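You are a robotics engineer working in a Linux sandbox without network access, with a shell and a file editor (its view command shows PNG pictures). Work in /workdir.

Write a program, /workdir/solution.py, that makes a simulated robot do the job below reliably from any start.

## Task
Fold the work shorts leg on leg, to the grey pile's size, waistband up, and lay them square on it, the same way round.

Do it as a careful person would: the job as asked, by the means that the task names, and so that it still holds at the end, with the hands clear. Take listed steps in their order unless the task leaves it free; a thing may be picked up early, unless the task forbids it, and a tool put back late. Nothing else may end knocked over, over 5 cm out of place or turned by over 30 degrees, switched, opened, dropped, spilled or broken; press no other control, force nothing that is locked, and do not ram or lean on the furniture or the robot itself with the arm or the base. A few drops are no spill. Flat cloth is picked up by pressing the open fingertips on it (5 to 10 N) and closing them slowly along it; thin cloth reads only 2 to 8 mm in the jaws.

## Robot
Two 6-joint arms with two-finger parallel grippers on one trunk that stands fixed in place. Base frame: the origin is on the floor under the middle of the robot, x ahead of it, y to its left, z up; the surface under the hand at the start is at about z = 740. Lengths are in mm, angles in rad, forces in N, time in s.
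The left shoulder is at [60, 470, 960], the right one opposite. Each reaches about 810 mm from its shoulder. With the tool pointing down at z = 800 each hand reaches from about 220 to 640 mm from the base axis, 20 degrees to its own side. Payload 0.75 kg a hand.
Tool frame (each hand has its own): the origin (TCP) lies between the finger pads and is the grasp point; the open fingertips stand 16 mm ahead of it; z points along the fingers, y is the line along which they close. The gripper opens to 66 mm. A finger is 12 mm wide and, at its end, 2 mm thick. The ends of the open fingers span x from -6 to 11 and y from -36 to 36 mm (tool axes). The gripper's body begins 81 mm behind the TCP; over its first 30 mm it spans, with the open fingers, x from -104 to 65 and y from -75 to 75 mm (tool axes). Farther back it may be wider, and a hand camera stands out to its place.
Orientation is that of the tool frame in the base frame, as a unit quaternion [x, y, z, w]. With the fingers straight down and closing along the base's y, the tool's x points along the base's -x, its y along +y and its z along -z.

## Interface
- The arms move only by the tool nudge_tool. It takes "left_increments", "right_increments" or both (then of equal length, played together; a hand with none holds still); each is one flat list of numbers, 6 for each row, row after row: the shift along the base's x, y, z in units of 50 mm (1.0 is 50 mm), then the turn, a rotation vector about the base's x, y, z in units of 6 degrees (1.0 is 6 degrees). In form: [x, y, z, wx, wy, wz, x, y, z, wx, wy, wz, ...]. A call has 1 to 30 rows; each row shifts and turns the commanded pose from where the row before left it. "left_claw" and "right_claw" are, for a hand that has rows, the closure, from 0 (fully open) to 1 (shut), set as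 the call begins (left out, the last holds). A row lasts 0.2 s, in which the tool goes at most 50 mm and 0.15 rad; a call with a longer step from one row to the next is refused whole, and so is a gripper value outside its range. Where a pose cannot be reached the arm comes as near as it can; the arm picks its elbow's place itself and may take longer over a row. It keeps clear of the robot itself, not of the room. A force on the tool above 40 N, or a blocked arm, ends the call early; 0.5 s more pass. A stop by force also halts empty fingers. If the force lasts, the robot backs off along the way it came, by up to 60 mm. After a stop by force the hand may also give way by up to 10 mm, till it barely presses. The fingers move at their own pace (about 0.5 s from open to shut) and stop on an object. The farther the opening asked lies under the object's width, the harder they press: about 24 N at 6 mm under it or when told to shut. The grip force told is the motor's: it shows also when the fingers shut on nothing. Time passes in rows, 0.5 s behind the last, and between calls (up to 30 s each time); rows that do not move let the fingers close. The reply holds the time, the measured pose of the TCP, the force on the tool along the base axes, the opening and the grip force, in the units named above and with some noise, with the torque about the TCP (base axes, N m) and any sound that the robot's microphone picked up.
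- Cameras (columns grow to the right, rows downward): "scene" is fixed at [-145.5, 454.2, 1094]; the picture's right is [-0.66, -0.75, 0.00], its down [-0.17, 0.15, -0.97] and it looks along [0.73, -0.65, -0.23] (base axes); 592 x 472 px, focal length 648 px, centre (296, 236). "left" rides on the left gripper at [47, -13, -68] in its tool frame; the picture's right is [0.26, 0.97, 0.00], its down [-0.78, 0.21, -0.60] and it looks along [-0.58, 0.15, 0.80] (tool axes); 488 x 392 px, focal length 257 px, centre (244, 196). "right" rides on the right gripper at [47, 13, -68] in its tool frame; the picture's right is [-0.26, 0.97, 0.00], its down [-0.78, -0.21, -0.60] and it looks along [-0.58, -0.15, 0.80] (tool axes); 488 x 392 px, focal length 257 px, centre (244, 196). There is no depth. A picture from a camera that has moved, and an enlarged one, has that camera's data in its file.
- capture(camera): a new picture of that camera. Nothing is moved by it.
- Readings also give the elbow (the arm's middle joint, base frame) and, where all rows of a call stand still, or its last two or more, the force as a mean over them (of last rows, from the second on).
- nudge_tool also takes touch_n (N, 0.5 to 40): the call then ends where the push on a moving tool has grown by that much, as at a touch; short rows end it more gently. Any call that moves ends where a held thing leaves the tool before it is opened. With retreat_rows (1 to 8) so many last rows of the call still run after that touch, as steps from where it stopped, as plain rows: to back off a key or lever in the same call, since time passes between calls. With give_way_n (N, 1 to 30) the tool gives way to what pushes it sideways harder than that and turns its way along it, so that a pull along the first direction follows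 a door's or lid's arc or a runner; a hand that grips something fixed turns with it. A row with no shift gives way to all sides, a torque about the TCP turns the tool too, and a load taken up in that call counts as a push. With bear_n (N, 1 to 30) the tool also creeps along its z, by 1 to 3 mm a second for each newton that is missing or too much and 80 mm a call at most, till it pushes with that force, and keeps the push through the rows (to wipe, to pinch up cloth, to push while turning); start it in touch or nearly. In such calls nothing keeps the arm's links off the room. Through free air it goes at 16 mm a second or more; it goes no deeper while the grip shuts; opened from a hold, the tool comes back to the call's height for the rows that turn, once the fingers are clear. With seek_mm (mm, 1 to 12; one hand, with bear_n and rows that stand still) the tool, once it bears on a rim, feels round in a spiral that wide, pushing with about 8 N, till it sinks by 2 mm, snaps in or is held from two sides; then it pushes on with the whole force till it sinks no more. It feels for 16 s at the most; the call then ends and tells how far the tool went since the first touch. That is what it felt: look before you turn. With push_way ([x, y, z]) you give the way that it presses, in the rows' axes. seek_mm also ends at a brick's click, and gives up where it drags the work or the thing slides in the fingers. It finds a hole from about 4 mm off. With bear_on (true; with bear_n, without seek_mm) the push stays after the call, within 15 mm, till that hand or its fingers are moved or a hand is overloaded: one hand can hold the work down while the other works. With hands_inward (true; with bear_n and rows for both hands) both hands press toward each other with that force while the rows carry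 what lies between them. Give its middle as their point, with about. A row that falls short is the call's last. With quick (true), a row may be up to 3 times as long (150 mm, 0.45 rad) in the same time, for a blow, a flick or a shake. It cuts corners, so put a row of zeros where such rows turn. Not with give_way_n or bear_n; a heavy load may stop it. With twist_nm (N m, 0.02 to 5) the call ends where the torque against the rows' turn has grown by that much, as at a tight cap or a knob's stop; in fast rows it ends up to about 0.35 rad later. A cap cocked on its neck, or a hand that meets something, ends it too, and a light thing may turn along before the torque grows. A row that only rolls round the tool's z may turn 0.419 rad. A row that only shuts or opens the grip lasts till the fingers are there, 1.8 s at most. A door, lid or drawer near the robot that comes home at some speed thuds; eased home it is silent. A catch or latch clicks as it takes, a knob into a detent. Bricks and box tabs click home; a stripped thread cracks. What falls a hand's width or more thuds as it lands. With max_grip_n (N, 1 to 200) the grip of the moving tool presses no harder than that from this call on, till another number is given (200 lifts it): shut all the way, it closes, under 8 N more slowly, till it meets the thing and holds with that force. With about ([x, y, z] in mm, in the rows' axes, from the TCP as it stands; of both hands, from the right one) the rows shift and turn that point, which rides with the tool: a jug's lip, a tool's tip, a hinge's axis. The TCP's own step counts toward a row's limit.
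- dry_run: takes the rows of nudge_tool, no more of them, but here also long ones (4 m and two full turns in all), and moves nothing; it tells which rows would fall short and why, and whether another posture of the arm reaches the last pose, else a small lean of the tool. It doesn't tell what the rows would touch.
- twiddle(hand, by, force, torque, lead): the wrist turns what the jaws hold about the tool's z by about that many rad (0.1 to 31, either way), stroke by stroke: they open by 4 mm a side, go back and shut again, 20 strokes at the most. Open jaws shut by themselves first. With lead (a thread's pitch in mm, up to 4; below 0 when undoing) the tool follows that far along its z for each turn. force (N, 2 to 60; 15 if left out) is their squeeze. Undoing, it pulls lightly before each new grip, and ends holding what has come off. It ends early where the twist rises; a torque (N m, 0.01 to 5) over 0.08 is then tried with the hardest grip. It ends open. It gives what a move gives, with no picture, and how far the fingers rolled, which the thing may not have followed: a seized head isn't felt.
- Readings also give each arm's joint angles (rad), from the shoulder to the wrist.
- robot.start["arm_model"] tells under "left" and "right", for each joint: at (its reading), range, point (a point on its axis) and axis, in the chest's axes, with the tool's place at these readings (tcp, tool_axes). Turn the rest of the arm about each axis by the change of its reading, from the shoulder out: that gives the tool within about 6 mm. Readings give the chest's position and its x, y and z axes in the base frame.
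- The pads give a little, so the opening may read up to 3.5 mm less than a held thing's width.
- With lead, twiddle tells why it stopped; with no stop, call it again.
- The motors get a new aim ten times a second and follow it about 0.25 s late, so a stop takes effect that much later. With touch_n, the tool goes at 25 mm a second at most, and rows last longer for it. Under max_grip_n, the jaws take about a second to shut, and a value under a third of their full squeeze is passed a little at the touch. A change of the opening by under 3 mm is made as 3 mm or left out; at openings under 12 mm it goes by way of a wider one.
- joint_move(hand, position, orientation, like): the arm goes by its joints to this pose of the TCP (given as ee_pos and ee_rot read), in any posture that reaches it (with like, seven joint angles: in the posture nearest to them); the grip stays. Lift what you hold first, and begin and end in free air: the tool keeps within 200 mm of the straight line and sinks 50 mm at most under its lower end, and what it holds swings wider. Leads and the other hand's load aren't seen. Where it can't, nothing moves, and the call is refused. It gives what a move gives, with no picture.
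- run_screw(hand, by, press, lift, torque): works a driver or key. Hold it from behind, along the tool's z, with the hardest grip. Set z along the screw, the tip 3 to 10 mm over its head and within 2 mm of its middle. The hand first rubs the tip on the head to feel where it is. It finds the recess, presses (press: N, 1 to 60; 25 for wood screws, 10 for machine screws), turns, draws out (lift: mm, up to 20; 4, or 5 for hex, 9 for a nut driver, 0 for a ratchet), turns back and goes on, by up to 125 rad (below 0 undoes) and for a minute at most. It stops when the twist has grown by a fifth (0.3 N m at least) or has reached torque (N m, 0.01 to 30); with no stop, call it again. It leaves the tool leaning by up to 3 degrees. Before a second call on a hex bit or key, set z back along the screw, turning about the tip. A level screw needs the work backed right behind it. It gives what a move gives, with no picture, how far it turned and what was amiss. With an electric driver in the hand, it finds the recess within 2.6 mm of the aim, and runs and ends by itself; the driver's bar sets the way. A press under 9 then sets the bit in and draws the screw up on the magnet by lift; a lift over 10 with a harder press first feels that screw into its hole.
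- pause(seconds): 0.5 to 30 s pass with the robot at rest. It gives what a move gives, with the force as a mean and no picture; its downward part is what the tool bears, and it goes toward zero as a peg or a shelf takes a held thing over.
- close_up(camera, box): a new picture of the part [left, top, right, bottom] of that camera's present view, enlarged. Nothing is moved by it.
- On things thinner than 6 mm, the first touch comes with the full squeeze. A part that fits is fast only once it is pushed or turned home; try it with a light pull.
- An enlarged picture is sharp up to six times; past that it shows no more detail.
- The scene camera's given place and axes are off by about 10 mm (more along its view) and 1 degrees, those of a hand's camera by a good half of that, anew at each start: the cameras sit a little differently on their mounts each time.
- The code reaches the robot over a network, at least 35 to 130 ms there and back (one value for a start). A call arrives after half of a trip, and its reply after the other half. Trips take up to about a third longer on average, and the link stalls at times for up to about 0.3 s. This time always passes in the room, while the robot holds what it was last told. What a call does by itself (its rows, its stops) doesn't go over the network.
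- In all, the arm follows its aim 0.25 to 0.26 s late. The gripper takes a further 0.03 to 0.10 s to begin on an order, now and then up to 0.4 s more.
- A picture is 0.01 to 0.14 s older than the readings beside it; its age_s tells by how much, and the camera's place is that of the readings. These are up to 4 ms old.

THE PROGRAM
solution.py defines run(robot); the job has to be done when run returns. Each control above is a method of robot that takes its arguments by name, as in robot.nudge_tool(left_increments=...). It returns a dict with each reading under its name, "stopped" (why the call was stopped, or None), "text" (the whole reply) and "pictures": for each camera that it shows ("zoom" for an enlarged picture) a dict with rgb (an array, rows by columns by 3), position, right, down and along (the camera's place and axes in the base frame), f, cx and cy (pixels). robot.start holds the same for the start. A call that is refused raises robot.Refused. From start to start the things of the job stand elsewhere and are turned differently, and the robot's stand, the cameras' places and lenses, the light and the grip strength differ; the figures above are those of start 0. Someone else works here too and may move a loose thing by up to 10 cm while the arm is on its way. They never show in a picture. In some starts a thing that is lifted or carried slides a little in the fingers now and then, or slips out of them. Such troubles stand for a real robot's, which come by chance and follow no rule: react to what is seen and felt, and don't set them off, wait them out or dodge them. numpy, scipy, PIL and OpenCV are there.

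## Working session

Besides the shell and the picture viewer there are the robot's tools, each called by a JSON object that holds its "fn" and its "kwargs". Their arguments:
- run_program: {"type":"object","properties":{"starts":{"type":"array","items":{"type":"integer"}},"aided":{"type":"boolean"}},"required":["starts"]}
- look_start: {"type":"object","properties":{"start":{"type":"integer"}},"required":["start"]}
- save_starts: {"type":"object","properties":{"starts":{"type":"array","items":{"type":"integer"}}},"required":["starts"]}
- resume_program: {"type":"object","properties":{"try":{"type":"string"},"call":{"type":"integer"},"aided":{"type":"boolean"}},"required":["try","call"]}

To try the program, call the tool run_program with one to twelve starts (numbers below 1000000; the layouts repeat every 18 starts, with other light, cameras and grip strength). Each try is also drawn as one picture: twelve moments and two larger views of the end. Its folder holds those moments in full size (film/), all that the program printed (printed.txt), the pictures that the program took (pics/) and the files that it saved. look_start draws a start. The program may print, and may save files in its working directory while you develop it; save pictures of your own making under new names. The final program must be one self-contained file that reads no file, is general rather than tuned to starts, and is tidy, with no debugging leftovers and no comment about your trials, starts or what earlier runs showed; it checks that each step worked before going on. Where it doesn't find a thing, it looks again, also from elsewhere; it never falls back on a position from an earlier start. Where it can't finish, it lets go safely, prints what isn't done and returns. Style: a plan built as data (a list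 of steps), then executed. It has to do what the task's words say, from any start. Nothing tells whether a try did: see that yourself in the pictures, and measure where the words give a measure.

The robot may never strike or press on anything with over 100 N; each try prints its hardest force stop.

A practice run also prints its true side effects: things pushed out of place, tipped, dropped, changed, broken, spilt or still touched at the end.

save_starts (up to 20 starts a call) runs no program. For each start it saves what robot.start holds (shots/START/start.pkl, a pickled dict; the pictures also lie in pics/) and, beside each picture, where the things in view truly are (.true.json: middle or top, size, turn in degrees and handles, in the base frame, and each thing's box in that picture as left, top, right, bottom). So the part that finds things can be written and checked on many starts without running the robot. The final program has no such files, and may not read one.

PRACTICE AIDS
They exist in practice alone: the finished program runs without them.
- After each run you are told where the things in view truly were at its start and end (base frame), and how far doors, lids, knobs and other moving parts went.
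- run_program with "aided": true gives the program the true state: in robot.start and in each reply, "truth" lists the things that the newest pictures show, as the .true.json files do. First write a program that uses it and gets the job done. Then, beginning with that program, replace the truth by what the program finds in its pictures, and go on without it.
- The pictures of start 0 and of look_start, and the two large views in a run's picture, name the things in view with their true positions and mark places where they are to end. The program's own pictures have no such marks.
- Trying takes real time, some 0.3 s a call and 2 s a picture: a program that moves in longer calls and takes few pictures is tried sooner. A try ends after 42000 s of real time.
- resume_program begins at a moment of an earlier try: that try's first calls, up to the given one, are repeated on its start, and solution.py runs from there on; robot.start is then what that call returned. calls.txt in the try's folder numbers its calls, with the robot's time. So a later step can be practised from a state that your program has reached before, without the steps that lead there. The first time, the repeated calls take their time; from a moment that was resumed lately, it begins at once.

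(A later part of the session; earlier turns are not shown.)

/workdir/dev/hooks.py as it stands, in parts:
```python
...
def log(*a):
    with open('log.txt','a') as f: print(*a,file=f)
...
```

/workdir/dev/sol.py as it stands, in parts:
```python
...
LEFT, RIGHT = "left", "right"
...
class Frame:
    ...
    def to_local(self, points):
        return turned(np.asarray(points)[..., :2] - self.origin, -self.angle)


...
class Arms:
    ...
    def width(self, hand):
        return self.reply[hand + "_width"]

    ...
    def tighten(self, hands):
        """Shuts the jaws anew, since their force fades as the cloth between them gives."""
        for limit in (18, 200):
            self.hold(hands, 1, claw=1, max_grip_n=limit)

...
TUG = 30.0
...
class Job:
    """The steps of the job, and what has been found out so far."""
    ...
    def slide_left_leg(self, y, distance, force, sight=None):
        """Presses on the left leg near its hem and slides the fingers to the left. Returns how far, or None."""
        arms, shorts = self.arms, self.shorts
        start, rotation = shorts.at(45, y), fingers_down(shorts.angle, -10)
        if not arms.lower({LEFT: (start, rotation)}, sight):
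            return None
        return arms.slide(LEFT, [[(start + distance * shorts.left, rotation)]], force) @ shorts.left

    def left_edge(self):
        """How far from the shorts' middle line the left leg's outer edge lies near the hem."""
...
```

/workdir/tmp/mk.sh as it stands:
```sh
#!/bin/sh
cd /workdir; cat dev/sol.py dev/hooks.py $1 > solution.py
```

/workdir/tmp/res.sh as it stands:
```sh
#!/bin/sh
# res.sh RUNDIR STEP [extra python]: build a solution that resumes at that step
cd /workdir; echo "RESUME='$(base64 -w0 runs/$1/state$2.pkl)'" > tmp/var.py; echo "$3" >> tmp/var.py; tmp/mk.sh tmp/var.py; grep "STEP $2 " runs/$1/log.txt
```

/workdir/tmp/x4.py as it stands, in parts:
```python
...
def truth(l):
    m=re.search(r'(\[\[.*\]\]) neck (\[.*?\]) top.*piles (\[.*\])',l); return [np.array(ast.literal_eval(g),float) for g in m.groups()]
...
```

```bash
cd /workdir; for d in runs/050_*; do echo $d; grep -E "CYC|FAIL|CRASH|stopped|HALVED|PROBE" $d/log.txt | cut -c4-150; done
```

```text
runs/050_start144
CYC closed 247.0 [[-5, -320], [-39, 238]] slid -65
CYC 0 F=5 w 3.6 3.6 3.6 e -19.0 shift 12.8 tug 7.2 rel -24.7 True [[-28, -271], [-62, 197]]
CYC open right -271.3 excess -24.3 -> -12.3 [[-28, -270], [-54, 215]]
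CYC 1 F=5 w 6.4 6.4 6.4 e -15.0 shift 8.6 tug 4.4 rel -19.2 True [[-44, -235], [-61, 205]]
CYC open right 0.0 excess -19.4 -> -14.2 [[-43, -236], [-57, 214]]
CYC 2 F=5 w 4.0 3.6 3.6 e -12.3 shift 4.4 tug 5.2 rel -11.5 False [[-55, -196], [-68, 213]]
CYC open right 0.0 excess -10.8 -> -11.1 [[-52, -224], [-66, 214]]
CYC 3 F=5 w 8.0 4.0 4.0 e -11.0 shift -0.1 tug 24.7 rel 13.8 False [[-57, -177], [-64, 244]]
CYC open right 0.0 excess 14.0 -> 8.5 [[-58, -214], [-62, 243]]
CYC 4 F=5 w 8.0 5.2 5.2 e 6.5 shift -0.0 tug 22.8 rel 29.3 False [[-61, -170], [-64, 265]]
CYC open right 0.0 excess 29.7 -> 8.0 [[-65, -207], [-70, 240]]
L no pinch
runs/050_start145
CYC closed 246.8 [[0, -317], [-35, 240]] slid -67
CYC 0 F=3 w 3.7 3.7 3.7 e -18.2 shift 12.8 tug 8.6 rel -22.4 True [[-24, -262], [-58, 201]]
CYC open right -276.9 excess -22.5 -> -12.8 [[-21, -276], [-52, 215]]
CYC 1 F=3 w 8.1 3.7 3.7 e -20.5 shift 10.2 tug 4.6 rel -26.1 True [[-32, -239], [-69, 191]]
CYC open right -266.2 excess -27.6 -> -8.9 [[-29, -259], [-59, 219]]
CYC 2 F=3 w 3.7 3.7 3.7 e -15.7 shift 13.3 tug 6.2 rel -22.8 True [[-40, -228], [-76, 194]]
PROBE hang     waist [-22, 17, -179] [-20, -42, -157] neck [26, -1, 1] hem [-56, -76, -205] [-80, -21, -261] span 399 w 5.2 3.7
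9 t=260 n  l [640.6 175.5 896.6] F=[-5.  0. -0.] w=4.8 g=33.0 r [ 454.  -169.1  949. ] F=[-4. -3. -2.] w=3.3 g=32.8 stopped in row 12 (left hand): 
HALVED (167,-6,43.4) [[-1, -286], [9, -322], [469, -200], [479, -189]] neck [475. -12.] top 767.0
runs/050_start146
CYC closed 245.8 [[5, -315], [-38, 240]] slid -67
CYC 0 F=3 w 7.3 6.0 6.0 e -15.0 shift 11.0 tug 10.5 rel -15.5 True [[-21, -269], [-51, 205]]
CYC open right -273.1 excess -14.2 -> -9.6 [[-20, -268], [-48, 213]]
CYC 1 F=3 w 9.0 7.5 7.5 e -14.4 shift 11.3 tug 8.4 rel -17.3 True [[-25, -255], [-61, 201]]
CYC open right -263.1 excess -17.2 -> -13.3 [[-25, -255], [-57, 211]]
CYC 2 F=3 w 4.0 3.9 3.9 e -16.6 shift 13.8 tug 8.5 rel -21.9 True [[-33, -233], [-73, 197]]
PROBE hang     waist [-2, -12, -173] [-2, -49, -169] neck [36, 7, 10] hem [-50, -58, -217] [-70, -7, -257] span 402 w 5.3 3.8
HALVED (178,1,42.6) [[8, -296], [18, -318], [471, -174], [484, -189]] neck [475.   7.] top 768.0
runs/050_start147
CYC closed 246.7 [[5, -316], [-33, 241]] slid -67
CYC 0 F=7 w 12.2 3.8 3.8 e -18.9 shift 14.1 tug 9.4 rel -23.6 True [[-22, -266], [-55, 200]]
CYC open right -271.7 excess -23.5 -> -10.1 [[-21, -266], [-48, 219]]
CYC 1 F=7 w 8.2 4.0 4.0 e -14.4 shift 9.7 tug 7.8 rel -16.3 True [[-31, -237], [-60, 205]]
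CYC open right -260.9 excess -17.2 -> -11.6 [[-31, -247], [-57, 214]]
CYC 2 F=7 w 4.6 4.4 4.4 e -18.0 shift 12.9 tug 6.7 rel -24.2 True [[-44, -208], [-72, 194]]
3 t=238 n  l [701.4 142.9 990.7] F=[-2. -0. -1.] w=5.3 g=15.5 r [ 524.9 -183.9 1045.4] F=[-4. -2. -4.] w=4.2 g=21.3 stopped in row 1 (left hand): t
PROBE hang     waist [0, -14, -180] [-8, -56, -168] neck [38, -1, 13] hem [34, 19, -208] [-91, -16, -244] span 375 w 5.3 4.2
HALVED (167,14,42.1) [[127, -241], [14, -312], [473, -185], [481, -194]] neck [473.   2.] top 778.0
runs/050_start148
CYC closed 246.8 [[-3, -315], [-39, 243]] slid -65
CYC 0 F=3 w 9.3 7.4 7.4 e -16.3 shift 13.5 tug 9.9 rel -20.0 True [[-26, -255], [-58, 210]]
CYC open right -282.2 excess -19.4 -> -14.9 [[-20, -278], [-54, 217]]
CYC 1 F=3 w 8.3 4.2 4.2 e -23.5 shift 9.0 tug 7.5 rel -25.0 True [[-35, -247], [-70, 198]]
CYC open right -267.8 excess -25.2 -> -12.8 [[-31, -259], [-62, 219]]
CYC 2 F=3 w 4.8 3.8 3.8 e -26.6 shift 4.7 tug 4.6 rel -26.6 True [[-42, -212], [-80, 197]]
1 t=251 n  l [701.8 141.8 988.5] F=[ 2. -2.  1.] w=4.8 g=33.1 r [ 526.1 -185.7 1045.5] F=[ 1.  2. -1.] w=3.8 g=33.0 stopped in row 1 (left hand): t
PROBE hang     waist [-6, 6, -179] [-7, -39, -169] neck [34, 3, 13] hem [-71, -19, -205] [-68, 13, -254] span 376 w 4.8 3.8
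HALVED (173,9,42.5) [[5, -284], [9, -309], [467, -174], [481, -182]] neck [473.  13.] top 768.0
runs/050_start149
CYC closed 248.4 [[5, -319], [-38, 240]] slid -65
CYC 0 F=3 w 9.6 6.3 6.3 e -16.4 shift 12.6 tug 6.5 rel -22.6 True [[-21, -260], [-58, 202]]
CYC open right -278.8 excess -20.9 -> -9.9 [[-13, -279], [-51, 219]]
CYC 1 F=3 w 4.5 4.2 3.9 e -20.4 shift 12.0 tug 7.4 rel -25.1 True [[-28, -229], [-69, 195]]
CYC open right 0.0 excess -24.5 -> -9.5 [[-28, -239], [-58, 220]]
CYC 2 F=3 w 3.6 3.6 3.6 e -9.5 shift 5.8 tug 5.1 rel -10.1 False [[-36, -206], [-63, 218]]
CYC open right 0.0 excess -8.8 -> -10.0 [[-37, -221], [-62, 218]]
CYC 3 F=3 w 7.2 6.3 6.3 e -19.5 shift 13.4 tug 9.5 rel -23.4 True [[-41, -196], [-75, 195]]
PROBE hang     waist [-3, -5, -175] [-42, -71, -138] neck [31, 0, 19] hem [-43, -27, -205] [-76, -12, -272] span 399 w 5.1 4.5
0 t=317 n  l [676.3 171.2 937.6] F=[-6.  2. -2.] w=4.8 g=29.1 r [ 499.  -176.7  982.2] F=[-1. -2. -2.] w=4.5 g=28.8 stopped in row 8 (left hand): t
HALVED (173,2,45.6) [[5, -261], [10, -323], [479, -197], [460, -202]] neck [477.  -9.] top 775.0
runs/050_start150
CYC closed 249.4 [[-9, -318], [-34, 241]] slid -66
CYC 0 F=3 w 4.1 3.8 3.8 e -17.7 shift 13.6 tug 3.7 rel -27.6 True [[-24, -272], [-58, 200]]
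CYC open right -280.6 excess -25.7 -> -14.1 [[-22, -284], [-49, 220]]
CYC 1 F=3 w 3.6 3.6 3.6 e -19.0 shift 0.8 tug 2.1 rel -17.7 True [[-29, -251], [-54, 214]]
CYC open right -268.0 excess -16.4 -> -13.7 [[-29, -265], [-51, 222]]
CYC 2 F=3 w 10.1 7.4 7.4 e -18.3 shift 10.1 tug 2.0 rel -26.4 True [[-40, -232], [-66, 201]]
PROBE hang     waist [-27, -8, -174] [-33, -60, -162] neck [16, -1, 16] hem [-47, -53, -222] [-76, -31, -257] span 399 w 5.5 3.8
5 t=260 n  l [633.1 213.1 901.9] F=[-7.  1. -0.] w=5.3 g=15.8 r [ 446.  -133.3  952.2] F=[-2. -1. -3.] w=3.6 g=24.8 stopped in row 12 (left hand): 
HALVED (163,28,42.6) [[-3, -298], [-5, -320], [469, -197], [473, -208]] neck [471. -11.] top 770.0
runs/050_start151
CYC closed 244.9 [[-3, -316], [-45, 237]] slid -66
CYC 0 F=5 w 3.6 3.4 3.4 e -19.4 shift 8.1 tug 10.7 rel -16.8 True [[-25, -270], [-66, 199]]
CYC open right -276.7 excess -17.7 -> -6.1 [[-24, -274], [-59, 221]]
CYC 1 F=5 w 5.2 3.4 3.4 e -10.0 shift 5.4 tug 4.9 rel -10.5 False [[-38, -234], [-70, 212]]
CYC open right -261.0 excess -11.3 -> -9.3 [[-33, -250], [-68, 214]]
CYC 2 F=5 w 3.6 3.6 3.6 e -9.1 shift 4.5 tug 3.8 rel -9.8 False [[-51, -207], [-79, 213]]
CYC open right 0.0 excess -10.6 -> -9.4 [[-50, -213], [-78, 214]]
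CYC 3 F=5 w 7.5 6.0 6.0 e -18.4 shift 0.2 tug 6.8 rel -11.8 False [[-62, -190], [-85, 208]]
CYC open right 0.0 excess -13.8 -> -5.3 [[-56, -225], [-82, 219]]
CYC 4 F=5 w 5.2 4.7 4.7 e -4.4 shift -0.2 tug 30.1 rel 25.9 False [[-68, -169], [-81, 256]]
CYC open right 0.0 excess 25.1 -> 8.4 [[-69, -195], [-82, 239]]
L no pinch
runs/050_start152
CYC closed 247.0 [[-5, -315], [-40, 242]] slid -65
CYC 0 F=5 w 3.5 3.5 3.5 e -19.3 shift 9.0 tug 7.8 rel -20.5 True [[-25, -269], [-58, 202]]
CYC open right -273.9 excess -17.8 -> -12.1 [[-24, -271], [-53, 216]]
CYC 1 F=5 w 3.6 3.1 3.1 e -11.2 shift 8.3 tug 6.6 rel -13.0 False [[-35, -235], [-61, 216]]
CYC open right 0.0 excess -11.5 -> -10.9 [[-34, -241], [-58, 219]]
CYC 2 F=5 w 6.8 4.2 4.2 e -12.7 shift 1.4 tug 4.5 rel -9.6 False [[-42, -215], [-63, 221]]
CYC open right 0.0 excess -8.3 -> -9.8 [[-38, -228], [-62, 221]]
CYC 3 F=5 w 8.1 4.0 4.0 e -18.8 shift 12.8 tug 8.4 rel -23.2 True [[-49, -189], [-77, 198]]
PROBE hang     waist [-11, 4, -172] [-26, -40, -167] neck [30, 0, 13] hem [-34, -48, -191] [-56, -15, -265] span 397 w 5.0 3.7
4 t=308 n  l [694.8 136.6 958.7] F=[ 5. -4.  0.] w=4.8 g=32.9 r [ 519.  -202.9 1021.9] F=[-2. -1. -4.] w=3.7 g=33.0 stopped in row 4 (left hand): t
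HALVED (172,-12,44.6) [[4, -250], [12, -315], [470, -181], [464, -197]] neck [472.  -1.] top 780.0
runs/050_start156
CYC closed 244.7 [[4, -318], [-37, 237]] slid -66
CYC 0 F=5 w 3.6 3.6 3.6 e -16.3 shift 11.1 tug 7.5 rel -19.9 True [[-17, -270], [-55, 198]]
CYC open right -278.3 excess -18.8 -> -9.9 [[-16, -274], [-50, 216]]
CYC 1 F=5 w 5.6 5.6 5.6 e -18.3 shift 7.0 tug 6.7 rel -18.6 True [[-35, -235], [-70, 195]]
CYC open right -264.9 excess -17.9 -> -10.9 [[-29, -254], [-67, 212]]
CYC 2 F=5 w 5.9 5.0 5.0 e -10.8 shift 4.1 tug 5.4 rel -9.5 False [[-41, -215], [-76, 209]]
CYC open right 0.0 excess -9.2 -> -10.2 [[-38, -229], [-74, 212]]
CYC 3 F=5 w 4.0 3.6 3.6 e -10.1 shift 6.4 tug 6.3 rel -10.2 False [[-48, -191], [-79, 209]]
CYC open right 0.0 excess -9.7 -> -10.4 [[-42, -225], [-77, 212]]
CYC 4 F=5 w 3.6 3.3 3.3 e -10.8 shift 8.8 tug 5.2 rel -14.4 False [[-56, -172], [-81, 202]]
CYC open right 0.0 excess -13.9 -> -13.1 [[-49, -216], [-78, 211]]
L no pinch
runs/050_start158
CYC closed 244.9 [[-1, -316], [-42, 241]] slid -65
CYC 0 F=7 w 3.5 3.5 3.5 e -19.7 shift 8.4 tug 8.9 rel -19.3 True [[-23, -267], [-62, 200]]
CYC open right -277.2 excess -16.8 -> -12.1 [[-22, -271], [-58, 215]]
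CYC 1 F=7 w 3.5 3.5 3.5 e -16.5 shift 13.2 tug 6.4 rel -23.3 True [[-40, -228], [-76, 197]]
CYC open right 0.0 excess -21.3 -> -10.3 [[-39, -235], [-68, 219]]
CYC 2 F=7 w 4.2 4.0 4.0 e -13.7 shift 13.2 tug 8.0 rel -18.9 True [[-54, -185], [-81, 202]]
3 t=250 n  l [703.7 106.8 990.2] F=[-2.  0. -1.] w=4.8 g=33.2 stopped in row 1 (left hand): the arm was blocked; the commanded pose is now the meas
PROBE hang     waist [-1, 1, -162] [-22, -44, -167] neck [32, 5, 13] hem [-42, -64, -182] [-88, 58, -247] span 379 w 4.8 3.5
HALVED (168,-19,41.2) [[-3, -254], [24, -321], [479, -162], [472, -197]] neck [476.   1.] top 781.0
runs/050_start160
CYC closed 243.4 [[5, -316], [-38, 238]] slid -66
CYC 0 F=5 w 4.4 4.1 4.1 e -17.3 shift 5.3 tug 13.1 rel -9.5 False [[-18, -271], [-52, 212]]
CYC open right -274.8 excess -11.6 -> -11.7 [[-18, -268], [-53, 213]]
CYC 1 F=5 w 8.5 4.6 4.6 e -22.7 shift 1.9 tug 5.2 rel -19.4 True [[-34, -232], [-65, 193]]
CYC open right 0.0 excess -16.5 -> -10.3 [[-33, -233], [-60, 208]]
CYC 2 F=5 w 4.8 4.7 4.7 e -9.8 shift 8.8 tug 9.9 rel -8.7 False [[-49, -170], [-71, 210]]
CYC open right 0.0 excess -7.8 -> -7.9 [[-48, -215], [-70, 211]]
CYC 3 F=5 w 7.9 6.7 6.7 e -8.2 shift -1.2 tug 25.1 rel 18.2 False [[-54, -167], [-72, 244]]
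CYC open right 0.0 excess 19.6 -> 4.9 [[-55, -206], [-73, 231]]
CYC 4 F=5 w 4.4 4.4 4.4 e -6.0 shift 14.4 tug 8.2 rel -12.2 False [[-59, -165], [-80, 201]]
CYC open right 0.0 excess -10.6 -> -11.2 [[-60, -205], [-77, 208]]
L no pinch
```

```bash
cd /workdir
cat > tmp/e_tug2.py <<'E'
def pinch_hem(self):
    arms=self.arms
    def corners():
        t=CUR['spy'].truth['work shorts']; return np.rint(self.shorts.to_local(np.array(t['own_corners'][:2]))).astype(int).tolist()
    for F in (4,7):
        self.slide_left_leg(165, TUG, F); w2=arms.width(RIGHT)
        arms.tighten([RIGHT]); e2=self.left_edge()
        log('   CYC F=%d w %.1f e %.1f'%(F,w2,e2-246),corners())
Job.pinch_hem=pinch_hem
STOP='pinch_hem'
E
tmp/res.sh 047_start139 3 "$(cat tmp/e_tug2.py)"
```

```text
STEP 3 pinch_hem after call 33
```

{"fn": "resume_program", "kwargs": {"try": "047_start139", "call": 48, "aided": true}}

```text
start 139: the program ran to its end; ended at 109 s after 21 calls; force stops 0; side effects: shorts is still touched; picture: runs/051_start139/film.png
truly, at the start (base frame, mm): work shorts middle [423.0, 0.0, 743.0], its own corners (two of the hem, then the upper outer ends) [[185.0, -317.0, 746.0], [185.0, 317.0, 746.0], [665.0, 198.0, 747.0], [664.0, -195.0, 750.0]], the middle of its top edge [665.0, 0.0, 743.0], 100% lying open; scrap tray middle [280.0, -420.0, 756.0], turned -90.0 degrees
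truly, at the end (base frame, mm): work shorts middle [403.0, -8.0, 747.0], its own corners (two of the hem, then the upper outer ends) [[158.0, -261.0, 742.0], [135.0, 213.0, 754.0], [622.0, 200.0, 747.0], [648.0, -194.0, 750.0]], the middle of its top edge [648.0, 3.0, 743.0], 92% lying open; folded shorts middle [336.0, 491.0, 764.0], turned -88.0 degrees; folded shorts middle [329.0, 496.0, 748.0], turned -91.0 degrees
```

```bash
cd /workdir; grep -E "CYC|bear|FAIL|CRASH" $(ls -d runs/* | tail -1)/log.txt | cut -c1-170; tmp/res.sh 047_start142 3 "$(cat tmp/e_tug2.py)"
```

```text
#4 t=81 n bear_n=4 l [236.1 163.1 743.2] F=[-0.  1.  8.] w=65.9 g=0.1 roll=-0.3 M=0.29 
#5 t=83 n bear_n=4 l [234.6 188.3 743.2] F=[ 2. -6.  6.] w=65.5 g=0.0 roll=-0.2 M=0.15 
   CYC F=4 w 4.3 e -6.6 [[-25, -265], [-55, 214]]
#14 t=98 n bear_n=7 l [236.  164.1 743. ] F=[ 1. -0.  8.] w=65.9 g=0.0 roll=-0.3 M=0.19 
#15 t=100 n bear_n=7 l [234.7 183.7 743.6] F=[ 2. -7.  8.] w=65.2 g=0.2 roll=-0.8 M=0.15 
#16 t=101 n bear_n=7 l [236.4 191.2 743.2] F=[ 2. -9.  8.] w=65.5 g=0.0 roll=-0.3 M=0.04 
   CYC F=7 w 4.3 e -4.0 [[-27, -261], [-57, 213]]
STEP 3 pinch_hem after call 31
```

{"fn": "resume_program", "kwargs": {"try": "047_start142", "call": 46, "aided": true}}

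```text
start 142: the program ran to its end; ended at 98 s after 21 calls; force stops 0; side effects: shorts is still touched; picture: runs/052_start142/film.png
truly, at the start (base frame, mm): work shorts middle [473.0, -50.0, 743.0], its own corners (two of the hem, then the upper outer ends) [[235.0, -367.0, 746.0], [235.0, 267.0, 746.0], [715.0, 148.0, 747.0], [714.0, -245.0, 750.0]], the middle of its top edge [715.0, -50.0, 743.0], 100% lying open; scrap tray middle [330.0, -470.0, 756.0], turned -90.0 degrees; worn gear middle [355.0, -610.0, 782.0], turned -90.0 degrees; ratchet cover middle [355.0, -623.0, 780.0], turned -90.0 degrees; folded shorts middle [422.0, 450.0, 764.0], turned -87.0 degrees; new gear middle [550.0, -580.0, 765.0], turned -70.0 degrees; folded shorts middle [416.0, 455.0, 748.0], turned -90.0 degrees
truly, at the end (base frame, mm): work shorts middle [454.0, -52.0, 745.0], its own corners (two of the hem, then the upper outer ends) [[218.0, -328.0, 747.0], [189.0, 214.0, 754.0], [676.0, 154.0, 745.0], [704.0, -240.0, 750.0]], the middle of its top edge [694.0, -44.0, 742.0], 97% lying open; folded shorts middle [422.0, 450.0, 764.0], turned -87.0 degrees; folded shorts middle [416.0, 455.0, 748.0], turned -90.0 degrees; scrap tray middle [330.0, -470.0, 756.0], turned -90.0 degrees
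```

```bash
cd /workdir; grep -E "CYC|bear|FAIL|CRASH" $(ls -d runs/* | tail -1)/log.txt | cut -c1-170
```

```text
#4 t=73 n bear_n=4 l [279.8 112.2 741.7] F=[-0.  0.  4.] w=65.9 g=0.1 roll=-0.5 M=0.14 
#5 t=75 n bear_n=4 l [279.1 138.6 741.5] F=[ 2. -5.  5.] w=65.7 g=0.1 roll=-0.2 M=0.02 
   CYC F=4 w 7.2 e -0.2 [[-11, -279], [-50, 226]]
#14 t=88 n bear_n=7 l [279.4 112.3 741.2] F=[-1.  2. 11.] w=65.9 g=0.1 roll=-0.5 M=0.31 
#15 t=90 n bear_n=7 l [277.7 136.1 741.4] F=[ 3. -6.  8.] w=65.5 g=0.0 roll=-0.6 M=0.24 
#16 t=91 n bear_n=7 l [279.  141.2 741.4] F=[ 0. -4.  7.] w=65.7 g=0.0 roll=-0.2 M=-0.01 
   CYC F=7 w 7.2 e 28.2 [[-12, -277], [-47, 265]]
```

```bash
cd /workdir && wc -l dev/sol.py && sed -n 1,420p dev/sol.py
```

```text
1163 dev/sol.py
"""Folds the work shorts leg on leg and stacks them, waistband up, on the grey pile.

The shorts are lifted by their middle line, so that the legs hang back to back, and laid down on
their side. They are then lifted by the second fold line and draped on the pile. That takes both
hands, and only the left one reaches the pile, so the pile is slid to the middle of the bench for
it and slid back afterwards.

Lengths are in mm and angles in degrees, joint angles in rad. A pose is (fingertip middle,
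rotation) in the base frame, corrected for the arm's own errors, which are measured first.
"""
from collections import namedtuple
from contextlib import suppress
from itertools import product

import cv2
import numpy as np
from scipy.optimize import least_squares
from scipy.sparse.csgraph import connected_components
from scipy.spatial import cKDTree
from scipy.spatial.transform import Rotation

LEFT, RIGHT = "left", "right"
HANDS = (LEFT, RIGHT)
SIDE = {LEFT: -1, RIGHT: 1}
OTHER = {LEFT: RIGHT, RIGHT: LEFT}
SHOULDER = {LEFT: np.array([60.0, 470, 960]), RIGHT: np.array([60.0, -470, 960])}
REST = {LEFT: (330, 470, 1000), RIGHT: (330, -400, 1000)}
UPPER_ARM, FOREARM, WRIST_TO_TCP, ELBOW_OFFSET = 305.9, 300.0, 200.0, 0.1974
TIP, UP = np.array([0.0, 0, 16]), np.array([0.0, 0, 1])
PRESS_DOWN = {"push_way": [0, 0, -1]}

BENCH, CLOTH, PILE_EDGE, PILE_TOP = 740.0, 744.0, 762.0, 772.0
LENGTH = 480.0          # hem to waistband
WAIST = 394.0           # along the waistband of the open shorts
FOLDED_LENGTH = 268.0   # waistband to the second fold
RIDGE = 407.0           # between the two grips on the middle line
LEG_GAP = 62.0          # between the legs, where they are pinched
HALF_OPENING = 33.0
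PILE_HALF_SIZE = (139.0, 158.5)

# Outlines, anticlockwise. The shorts' origin is the middle of the hem, with x toward the waistband.
RIGHT_HALF = [(189, 0), (186, -7), (176, -13), (140, -20), (60, -29), (0, -35), (0, -317), (100, -306),
              (170, -297), (188, -286), (210, -283), (240, -278), (280, -269), (320, -256), (360, -240),
              (400, -221), (435, -201), (450, -198), (480, -197)]
OPEN_OUTLINE = RIGHT_HALF + [(x, -y) for x, y in RIGHT_HALF[:0:-1]]
HALVED_OUTLINE = RIGHT_HALF + [(480, 0)]
PILE_OUTLINE = [(136, 151), (-128, 151), (-131, 100), (-135, 0), (-138, -112), (-125, -127), (-100, -139),
                (-50, -147), (0, -150), (51, -151), (52, -138), (66, -135), (67, -56), (85, -44),
                (110, -38), (137, -36)]
FOLDED_OUTLINE = [(131, 153), (-139, 149), (-138, -133), (-50, -141), (50, -148), (72, -135), (72, -60), (95, -46),
                  (135, -38), (131, 50)]

# Where the open fingers may stand in the left camera's picture; the right one is its mirror image.
FINGER_ZONES = [[(0, 82), (165, 88), (186, 150), (76, 392), (0, 392)],
                [(330, 134), (488, 198), (488, 392), (330, 392), (294, 195)]]
# Calibration views: camera place, the spot looked at, and the bearing of the picture's lower edge.
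SURVEY_VIEWS = {
    RIGHT: [((400, -60, 1150), (420, 0), 200), ((350, -250, 1050), (400, -150), 180),
            ((450, -130, 1020), (430, -130), -90), ((250, -60, 1030), (430, 0), 10),
            ((420, -120, 1150), (420, -100), 90)],
    LEFT: [((400, 250, 1150), (400, 200), 180), ((350, 150, 1050), (400, 150), -90),
           ((250, 130, 1030), (430, 60), -10), ((450, 150, 1020), (430, 130), 90),
           ((400, 100, 1120), (420, 0), 150)],
}
# Expected size of an arm's errors: six joint zeros, camera turn, camera shift, focal length in percent.
ERROR_SIZE = np.array([2.0] * 6 + [0.6] * 3 + [6.0] * 3 + [1.0])
# How the pile is pushed, by the way along y: the slant at which it travels, the fingers' skew and lean to that,
# their distance from its middle, and their range along its edge.
Edge = namedtuple("Edge", "slant skew lean distance least most")
PUSHED_EDGE = {-1: Edge(-1, 0, 0, 162, -55, 45), 1: Edge(-12, 5, 20, 162, -35, 30)}
PLATFORM_CLEAR = 192.0  # the least x at which the pile stays off the robot's platform


class Unfinished(Exception):
    """A step did not work and cannot be put right."""


# ---------------------------------------------------------------- geometry

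def unit(vector):
    return np.asarray(vector, float) / np.linalg.norm(vector)


def heading(angle):
    return np.array([np.cos(np.radians(angle)), np.sin(np.radians(angle)), 0.0])


def bearing(vector):
    return np.degrees(np.arctan2(vector[1], vector[0]))


def wrapped(angle):
    return (angle + 180) % 360 - 180


def at_height(point, z):
    return np.array([point[0], point[1], z], float)


def level_distance(a, b):
    return np.hypot(a[0] - b[0], a[1] - b[1])


def turned(points, angle):
    """Plane points turned about the origin."""
    c, s, _ = heading(angle)
    return np.asarray(points, float) @ np.array([[c, s], [-s, c]])


class Frame:
    """A place and a turn on the bench."""

    def __init__(self, x, y, angle):
        self.origin, self.angle = np.array([x, y], float), angle
        self.ahead, self.left = heading(angle), heading(angle + 90)

    @classmethod
    def through(cls, local, point, angle):
        """The frame with this turn in which `point` has the coordinates `local`."""
        return cls(*(np.asarray(point)[:2] - turned(local, angle)), angle)

    def at(self, x, y, z=CLOTH):
        return at_height(self.to_base([x, y]), z)

    def to_base(self, points):
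        return self.origin + turned(points, self.angle)

    def to_local(self, points):
        return turned(np.asarray(points)[..., :2] - self.origin, -self.angle)


# ---------------------------------------------------------------- arm model

def leaned(rotation, lean, toward):
    """The rotation tipped so that the fingers point by `lean` toward a bearing."""
    return Rotation.from_rotvec(np.radians(lean) * heading(toward - 90)) * rotation


def fingers_down(yaw, lean=0):
    """Jaws level and closing across the bearing `yaw`, fingers pointing by `lean` along it."""
    return leaned(Rotation.from_euler("z", yaw, degrees=True) * Rotation.from_quat([0, 1, 0, 0]), lean, yaw)


def solve_joints(hand, tip, rotation):
    """The six joint angles for a pose, and the distance from the shoulder to the wrist."""
    tool = rotation.as_matrix()
    wrist = tip - (WRIST_TO_TCP + TIP[2]) * tool[:, 2] - SHOULDER[hand]
    stretch = np.linalg.norm(wrist)
    d = np.clip(stretch, 50, UPPER_ARM + FOREARM - 0.01)
    waist, rise = np.arctan2(wrist[1], wrist[0]), np.arcsin(wrist[2] / stretch)
    upper = rise + np.arccos((UPPER_ARM ** 2 + d * d - FOREARM ** 2) / (2 * UPPER_ARM * d))
    fore = rise - np.arccos((FOREARM ** 2 + d * d - UPPER_ARM ** 2) / (2 * FOREARM * d))
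    shoulder = np.pi / 2 - upper - ELBOW_OFFSET
    m = Rotation.from_euler("ZY", [waist, -fore]).as_matrix().T @ np.c_[tool[:, 2], tool[:, 1], -tool[:, 0]]
    return np.array([waist, shoulder, np.pi / 2 - fore - shoulder, np.arctan2(m[1, 0], -m[2, 0]),
                     np.arccos(np.clip(m[0, 0], -1, 1)), np.arctan2(m[0, 1], m[0, 2])]), stretch


def joint_axes(hand, q):
    """Direction and a point of each joint's axis."""
    waist = Rotation.from_euler("z", q[0])
    upper = np.pi / 2 - q[1] - ELBOW_OFFSET
    elbow = SHOULDER[hand] + UPPER_ARM * waist.apply([np.cos(upper), 0, np.sin(upper)])
    fore = waist * Rotation.from_euler("YX", [q[1] + q[2] - np.pi / 2, q[3]])
    across, along = waist.apply([0, 1, 0]), fore.apply([1, 0, 0])
    wrist = elbow + FOREARM * along
    directions = [(0, 0, 1), across, across, along, fore.apply([0, 1, 0]),
                  fore.apply([np.cos(q[4]), 0, -np.sin(q[4])])]
    return np.array(directions), np.array([SHOULDER[hand], SHOULDER[hand], elbow, wrist, wrist, wrist])


def joint_shift(axes, offsets):
    """The turn and shift that the tool undergoes when the joints move on by these angles."""
    turn, shift = np.eye(3), np.zeros(3)
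    steps = Rotation.from_rotvec(axes[0] * np.radians(offsets)[:, None]).as_matrix()
    for step, point in zip(steps[::-1], axes[1][::-1]):
        turn, shift = step @ turn, step @ (shift - point) + point
    return turn, shift


def read_joints(hand, reply):
    j, side = reply[hand + "_joint angles"], SIDE[hand]
    return np.array([side * j[0], j[1], j[3], side * j[4], j[5], side * j[6]])


def reachable(hand, tip, rotation, stretch_limit=582):
    q, stretch = solve_joints(hand, tip, rotation)
    return (stretch < stretch_limit and -1.7 < q[1] < 1.17 and 0.1 < q[2] < 2.95
            and abs(q[3]) < 2.9 and 0.2 < q[4] < 2.08 and abs(q[5]) < 2.95)


def hands_gap(one, other):
    """Roughly the room between two grippers at these poses."""
    balls = np.array([[0, 0, -20, 40], [-50, 0, -112, 70], [25, 0, -100, 75], [0, 0, -200, 50]])
    first, second = (tip + rotation.apply(balls[:, :3]) for tip, rotation in (one, other))
    return (np.linalg.norm(first[:, None] - second, axis=2) - balls[:, 3] - balls[:, 3:]).min()


def stretched(hand, tip, rotation):
    """The pose, leaned away from the shoulder no more than is needed to reach it."""
    tip = np.asarray(tip, float)
    for lean in range(0, 80, 2):
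        candidate = leaned(rotation, lean, bearing(tip - SHOULDER[hand]))
        q, stretch = solve_joints(hand, tip, candidate)
        if stretch < 584 and q[4] < 2.05:
            break
    return tip, candidate


def level_grip(hand, point, yaw, leans=range(0, 50, 2), skews=(0,)):
    """The rotation with level jaws that reaches a point on the bench, as near the first lean and skew as can be."""
    options = sorted(product(leans, skews), key=lambda o: abs(o[0] - leans[0]) + 0.7 * abs(o[1]))
    for lean, skew in options:
        if reachable(hand, at_height(point, BENCH), fingers_down(yaw + skew, lean), 586):
            return fingers_down(yaw + skew, lean)
    return None


def carrying(hand, tip, yaw, least_lean, least_roll):
    """A pose for holding the fold line across the bearing `yaw`, leaned along that line as little as can be."""
    options = sorted(product(range(int(least_lean), 70, 2), np.arange(least_roll, 40, 2)), key=lambda o: o[0] + 0.3 * o[1])
    for lean, roll in options:
        rotation = leaned(fingers_down(yaw + 90 * SIDE[hand], lean), roll, yaw)
        if solve_joints(hand, tip, rotation)[1] < 584:
            return tip, rotation
    return None


def camera_mount(hand):
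    """The camera's place from the fingertips, and its right, down and along, in tool axes."""
    side = SIDE[hand]
    along = unit([-0.577, -0.15 * side, 0.802])
    down = unit(np.cross(along, [-0.26 * side, 0.966, 0]))
    return np.array([47, 13 * side, -68]) - TIP, np.c_[np.cross(down, along), down, along]


def camera_pose(hand, place, spot, spin):
    """The pose from which the camera at `place` looks at a spot on the bench."""
    offset, mount = camera_mount(hand)
    along = unit(at_height(spot, CLOTH) - place)
    right = unit(np.cross(heading(spin), along))
    rotation = Rotation.from_matrix(np.c_[right, np.cross(along, right), along] @ mount.T)
    return np.asarray(place) - rotation.apply(offset), rotation


# ---------------------------------------------------------------- pictures

def finger_mask(hand):
    mask = cv2.fillPoly(np.zeros((392, 488), "u1"), [np.array(zone) for zone in FINGER_ZONES], 1) > 0
    return mask if hand == LEFT else mask[:, ::-1]


def hues(rgb):
    """Red and blue relative to green, and the brightness, all as logarithms."""
    red, green, blue = np.log(cv2.GaussianBlur(rgb.astype("f4"), (0, 0), 1.0) + 2).transpose(2, 0, 1)
    return np.array([red - green, blue - green, green])


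def wood_tint(views):
    """The wood's hue in one camera, as the redder of the commonest pair of hues that differ like wood and shorts."""
    red, blue, light = np.hstack([view.hues[:, ~finger_mask(view.hand)] for view in views])
    lit = light > np.percentile(light, 25)
    counts = cv2.GaussianBlur(np.histogram2d(red[lit], blue[lit], 240, [(-1.2, 1.2)] * 2)[0], (0, 0), 2)
    pairs = counts * np.roll(counts, (19, -7), (0, 1))
    return np.array(np.unravel_index(pairs.argmax(), pairs.shape)) / 100 - 1.2


def colour_masks(hand, hue, tint):
    """Wood, green cloth and grey cloth, told apart by their hue relative to the wood's."""
    red, blue, light = hue[0] - tint[0], hue[1] - tint[1], hue[2]
    tan = (red > -0.08) & (red < 0.25) & (abs(blue) < 0.2) & (light > np.percentile(light, 55))
    if tan.sum() < 300:
        wood = 0, 0, np.percentile(light, 95)
    else:
        tan &= red > np.percentile(red[tan], 85) - 0.07
        wood = [np.median(channel[tan]) for channel in (red, blue, light)]
    red, blue, light = red - wood[0], blue - wood[1], light - wood[2]
    zones = finger_mask(hand)
    fingers = cv2.dilate((zones & ((light < -1.15) | (blue > 0.23))).astype("u1"), np.ones((5, 5), "u1")) > 0
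    masks = {"wood": (red > -0.11) & (red < 0.2) & (blue < 0.2) & (light > -2.2) & ~fingers,
             "green": ((red <= -0.11) & (red > -0.45) & (blue < 0.23) & (blue + red < 0.03)
                       & (light > -2.3) & ~fingers),
             "grey": (red < -0.08) & (red > -0.42) & (blue > 0.25) & (light > -1.6) & ~zones}
    return {name: cv2.morphologyEx(mask.astype("u1"), cv2.MORPH_OPEN, np.ones((3, 3), "u1"))
            for name, mask in masks.items()}


def border_pixels(inside, outside):
    """Pixels where one mask borders on another, with their outward normals."""
    _, labels, stats, _ = cv2.connectedComponentsWithStats(inside)
    inside = inside * (stats[:, 4] > 400)[labels].astype("u1")
    rows, columns = np.nonzero(inside > cv2.erode(inside, cv2.getStructuringElement(cv2.MORPH_CROSS, (3, 3))))
    smooth = cv2.GaussianBlur(inside.astype("f4"), (0, 0), 2.5)
    normals = -np.c_[cv2.Sobel(smooth, -1, 1, 0)[rows, columns], cv2.Sobel(smooth, -1, 0, 1)[rows, columns]]
    normals /= np.linalg.norm(normals, axis=1, keepdims=True) + 1e-9
    pixels, keep = np.c_[columns, rows].astype(float), np.ones(len(rows), bool)
    for mask, step in ((outside, 3), (outside, 6), (inside, -3), (inside, -6)):
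        probes = np.rint(pixels + normals * step).astype(int) + 6
        keep &= np.pad(mask, 6)[probes[:, 1], probes[:, 0]] > 0
    return (pixels + 0.5 + 0.45 * normals)[keep], normals[keep]


def fingertip_pixels(views):
    """The corner of each fingertip, from the dark shape that stays put in all of a hand's pictures."""
    mirror = views[0].hand == RIGHT
    light = np.max([cv2.GaussianBlur(view.rgb[..., 1].astype("f4"), (0, 0), 0.8) for view in views], 0)
    light = light[:, ::-1] if mirror else light
    dark = light < (np.median(light[200:300, 20:80]) + np.median(light[60:180, 200:290])) / 2
    labels = cv2.connectedComponents(cv2.morphologyEx(dark.astype("u1"), cv2.MORPH_OPEN, np.ones((3, 3), "u1")))[1]
    corners = []
    for (left, top, right, bottom), way in (((90, 60, 220, 230), (0.7, -0.7)), ((280, 100, 400, 260), (-0.25, -0.97))):
        window = labels[top:bottom, left:right]
        rows, columns = np.nonzero(window == np.bincount(window[window > 0], minlength=1).argmax())
        pixels = np.c_[columns + left, rows + top] + 0.5
        reach = pixels @ way
        corners.append(pixels[reach > reach.max() - 1].mean(0) + 2 * np.array(way))
    return np.array([(488 - u if mirror else u, v) for u, v in corners])


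class View:
    """A picture of a hand's camera, with the arm's readings at that moment."""

    def __init__(self, hand, picture, reply):
        self.hand, self.rgb, self.focal = hand, picture["rgb"], picture["f"]
        self.centre = np.array([picture["cx"], picture["cy"]])
        self.place = np.array(picture["position"], float)
        self.axes = np.c_[picture["right"], picture["down"], picture["along"]]
        self.tool = Rotation.from_quat(reply[hand + "_ee_rot"]).as_matrix()
        self.joints = joint_axes(hand, read_joints(hand, reply))
        self.hues = hues(self.rgb)

    def border(self, shape, tint):
        masks = colour_masks(self.hand, self.hues, tint)
        return border_pixels(masks[shape.colour], sum(masks[name] for name in shape.ground))

    def on_plane(self, pixels, z, errors):
        """Where the pixels lie in a level plane, given the arm's errors."""
        turn, shift = joint_shift(self.joints, errors[:6])
        place = turn @ (self.place + self.tool @ errors[9:12]) + shift
        axes = turn @ Rotation.from_rotvec(self.tool @ np.radians(errors[6:9])).as_matrix() @ self.axes
        rays = np.c_[(pixels - self.centre) * (1 + errors[12] / 100) / self.focal, np.ones(len(pixels))] @ axes.T
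        return place[:2] + rays[:, :2] * ((z - place[2]) / np.minimum(rays[:, 2:], -0.05))

    def edge(self, border, z, errors):
        """A border as points and outward normals in a level plane."""
        pixels, normals = border
        points = self.on_plane(pixels, z, errors)
        tangents = self.on_plane(pixels + normals[:, ::-1] * [1, -1], z, errors) - points
        return points, turned(tangents / np.linalg.norm(tangents, axis=1, keepdims=True), -90)

    def fingertip_misfit(self, corners, errors):
        """How far the fingertips show from where the camera's errors would put them, in pixels."""
        offset, mount = camera_mount(self.hand)
        tips = np.array([[5.5, -HALF_OPENING * SIDE[self.hand] * s, 0] for s in (-1, 1)])
        rays = (tips - offset - errors[9:12]) @ Rotation.from_rotvec(np.radians(errors[6:9])).as_matrix() @ mount
        return (self.centre + self.focal * rays[:, :2] / rays[:, 2:] / (1 + errors[12] / 100) - corners).ravel()


class Shape:
    """A known outline that can be fitted to edges seen on the bench."""

    def __init__(self, corners, colour, z, ground=("wood",)):
        self.colour, self.z, self.ground = colour, z, ground
        corners = np.array(corners, float)
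        points, normals = [], []
        for a, b in zip(corners, np.roll(corners, -1, 0)):
            count = max(1, round(np.linalg.norm(b - a) / 2))
            points += list(np.linspace(a, b, count, endpoint=False))
            normals += [turned(unit(b - a), -90)] * count
        self.points, self.normals = np.array(points), np.array(normals)
        self.tree = cKDTree(np.c_[self.points, 25 * self.normals])

    def match(self, frame, points, normals, gate):
        """For each edge point the outline point that it belongs to, and whether it lies within the gate."""
        local, facing = frame.to_local(points), turned(normals, -frame.angle)
        index = self.tree.query(np.c_[local, 25 * facing])[1]
        near = np.linalg.norm(local - self.points[index], axis=1) < gate
        return index, near & ((facing * self.normals[index]).sum(1) > 0.7)

    def gaps(self, frame, points, index):
        return ((frame.to_local(points) - self.points[index]) * self.normals[index]).sum(1)

    def search(self, points, normals, angles):
        """A rough frame: each pair of like-facing edge and outline points votes for a place."""
        thin = max(1, len(points) // 250)
        points, normals, best = points[::thin], normals[::thin], (-1, None)
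        for angle in angles:
            seen, known = np.nonzero(normals @ turned(self.normals[::3], angle).T > 0.96)
            places = points[seen] - turned(self.points[::3], angle)[known]
            votes, xs, ys = np.histogram2d(*places.T, bins=(np.arange(0, 900, 8), np.arange(-600, 900, 8)))
            votes = cv2.GaussianBlur(votes, (0, 0), 0.8)
            i, j = np.unravel_index(votes.argmax(), votes.shape)
            if votes[i, j] > best[0]:
                best = votes[i, j], Frame(xs[i] + 4, ys[j] + 4, angle)
        return best[1]

    def fit(self, points, normals, angles):
        """The best frame, and the share of the outline that the edges bear out."""
        if len(points) < 60:
            return None, 0.0
        frame = self.search(points, normals, angles)
        for gate in (35, 25, 18, 14):
            index, near = self.match(frame, points, normals, gate)
            if near.sum() < 40:
                return None, 0.0
            frame = Frame(*least_squares(lambda x: self.gaps(Frame(*x), points[near], index[near]),
                                         [*frame.origin, frame.angle], loss="soft_l1", f_scale=2).x)
        seen = cKDTree(frame.to_local(points[near])).query(self.points)[0] < 14
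        pinned = np.linalg.eigvalsh(self.normals[seen].T @ self.normals[seen])[0] > 25
        return frame, seen.mean() * pinned


OPEN_SHORTS = Shape(OPEN_OUTLINE, "green", CLOTH)
HALVED_SHORTS = Shape(HALVED_OUTLINE, "green", CLOTH + 2)
PILE = Shape(PILE_OUTLINE, "grey", PILE_EDGE)
FOLDED_SHORTS = Shape(FOLDED_OUTLINE, "green", PILE_TOP + 16, ("wood", "grey"))


def calibrate(views, tints):
    """Both arms' errors and the open shorts' frame that best explain all the views, and how well each agrees."""
```

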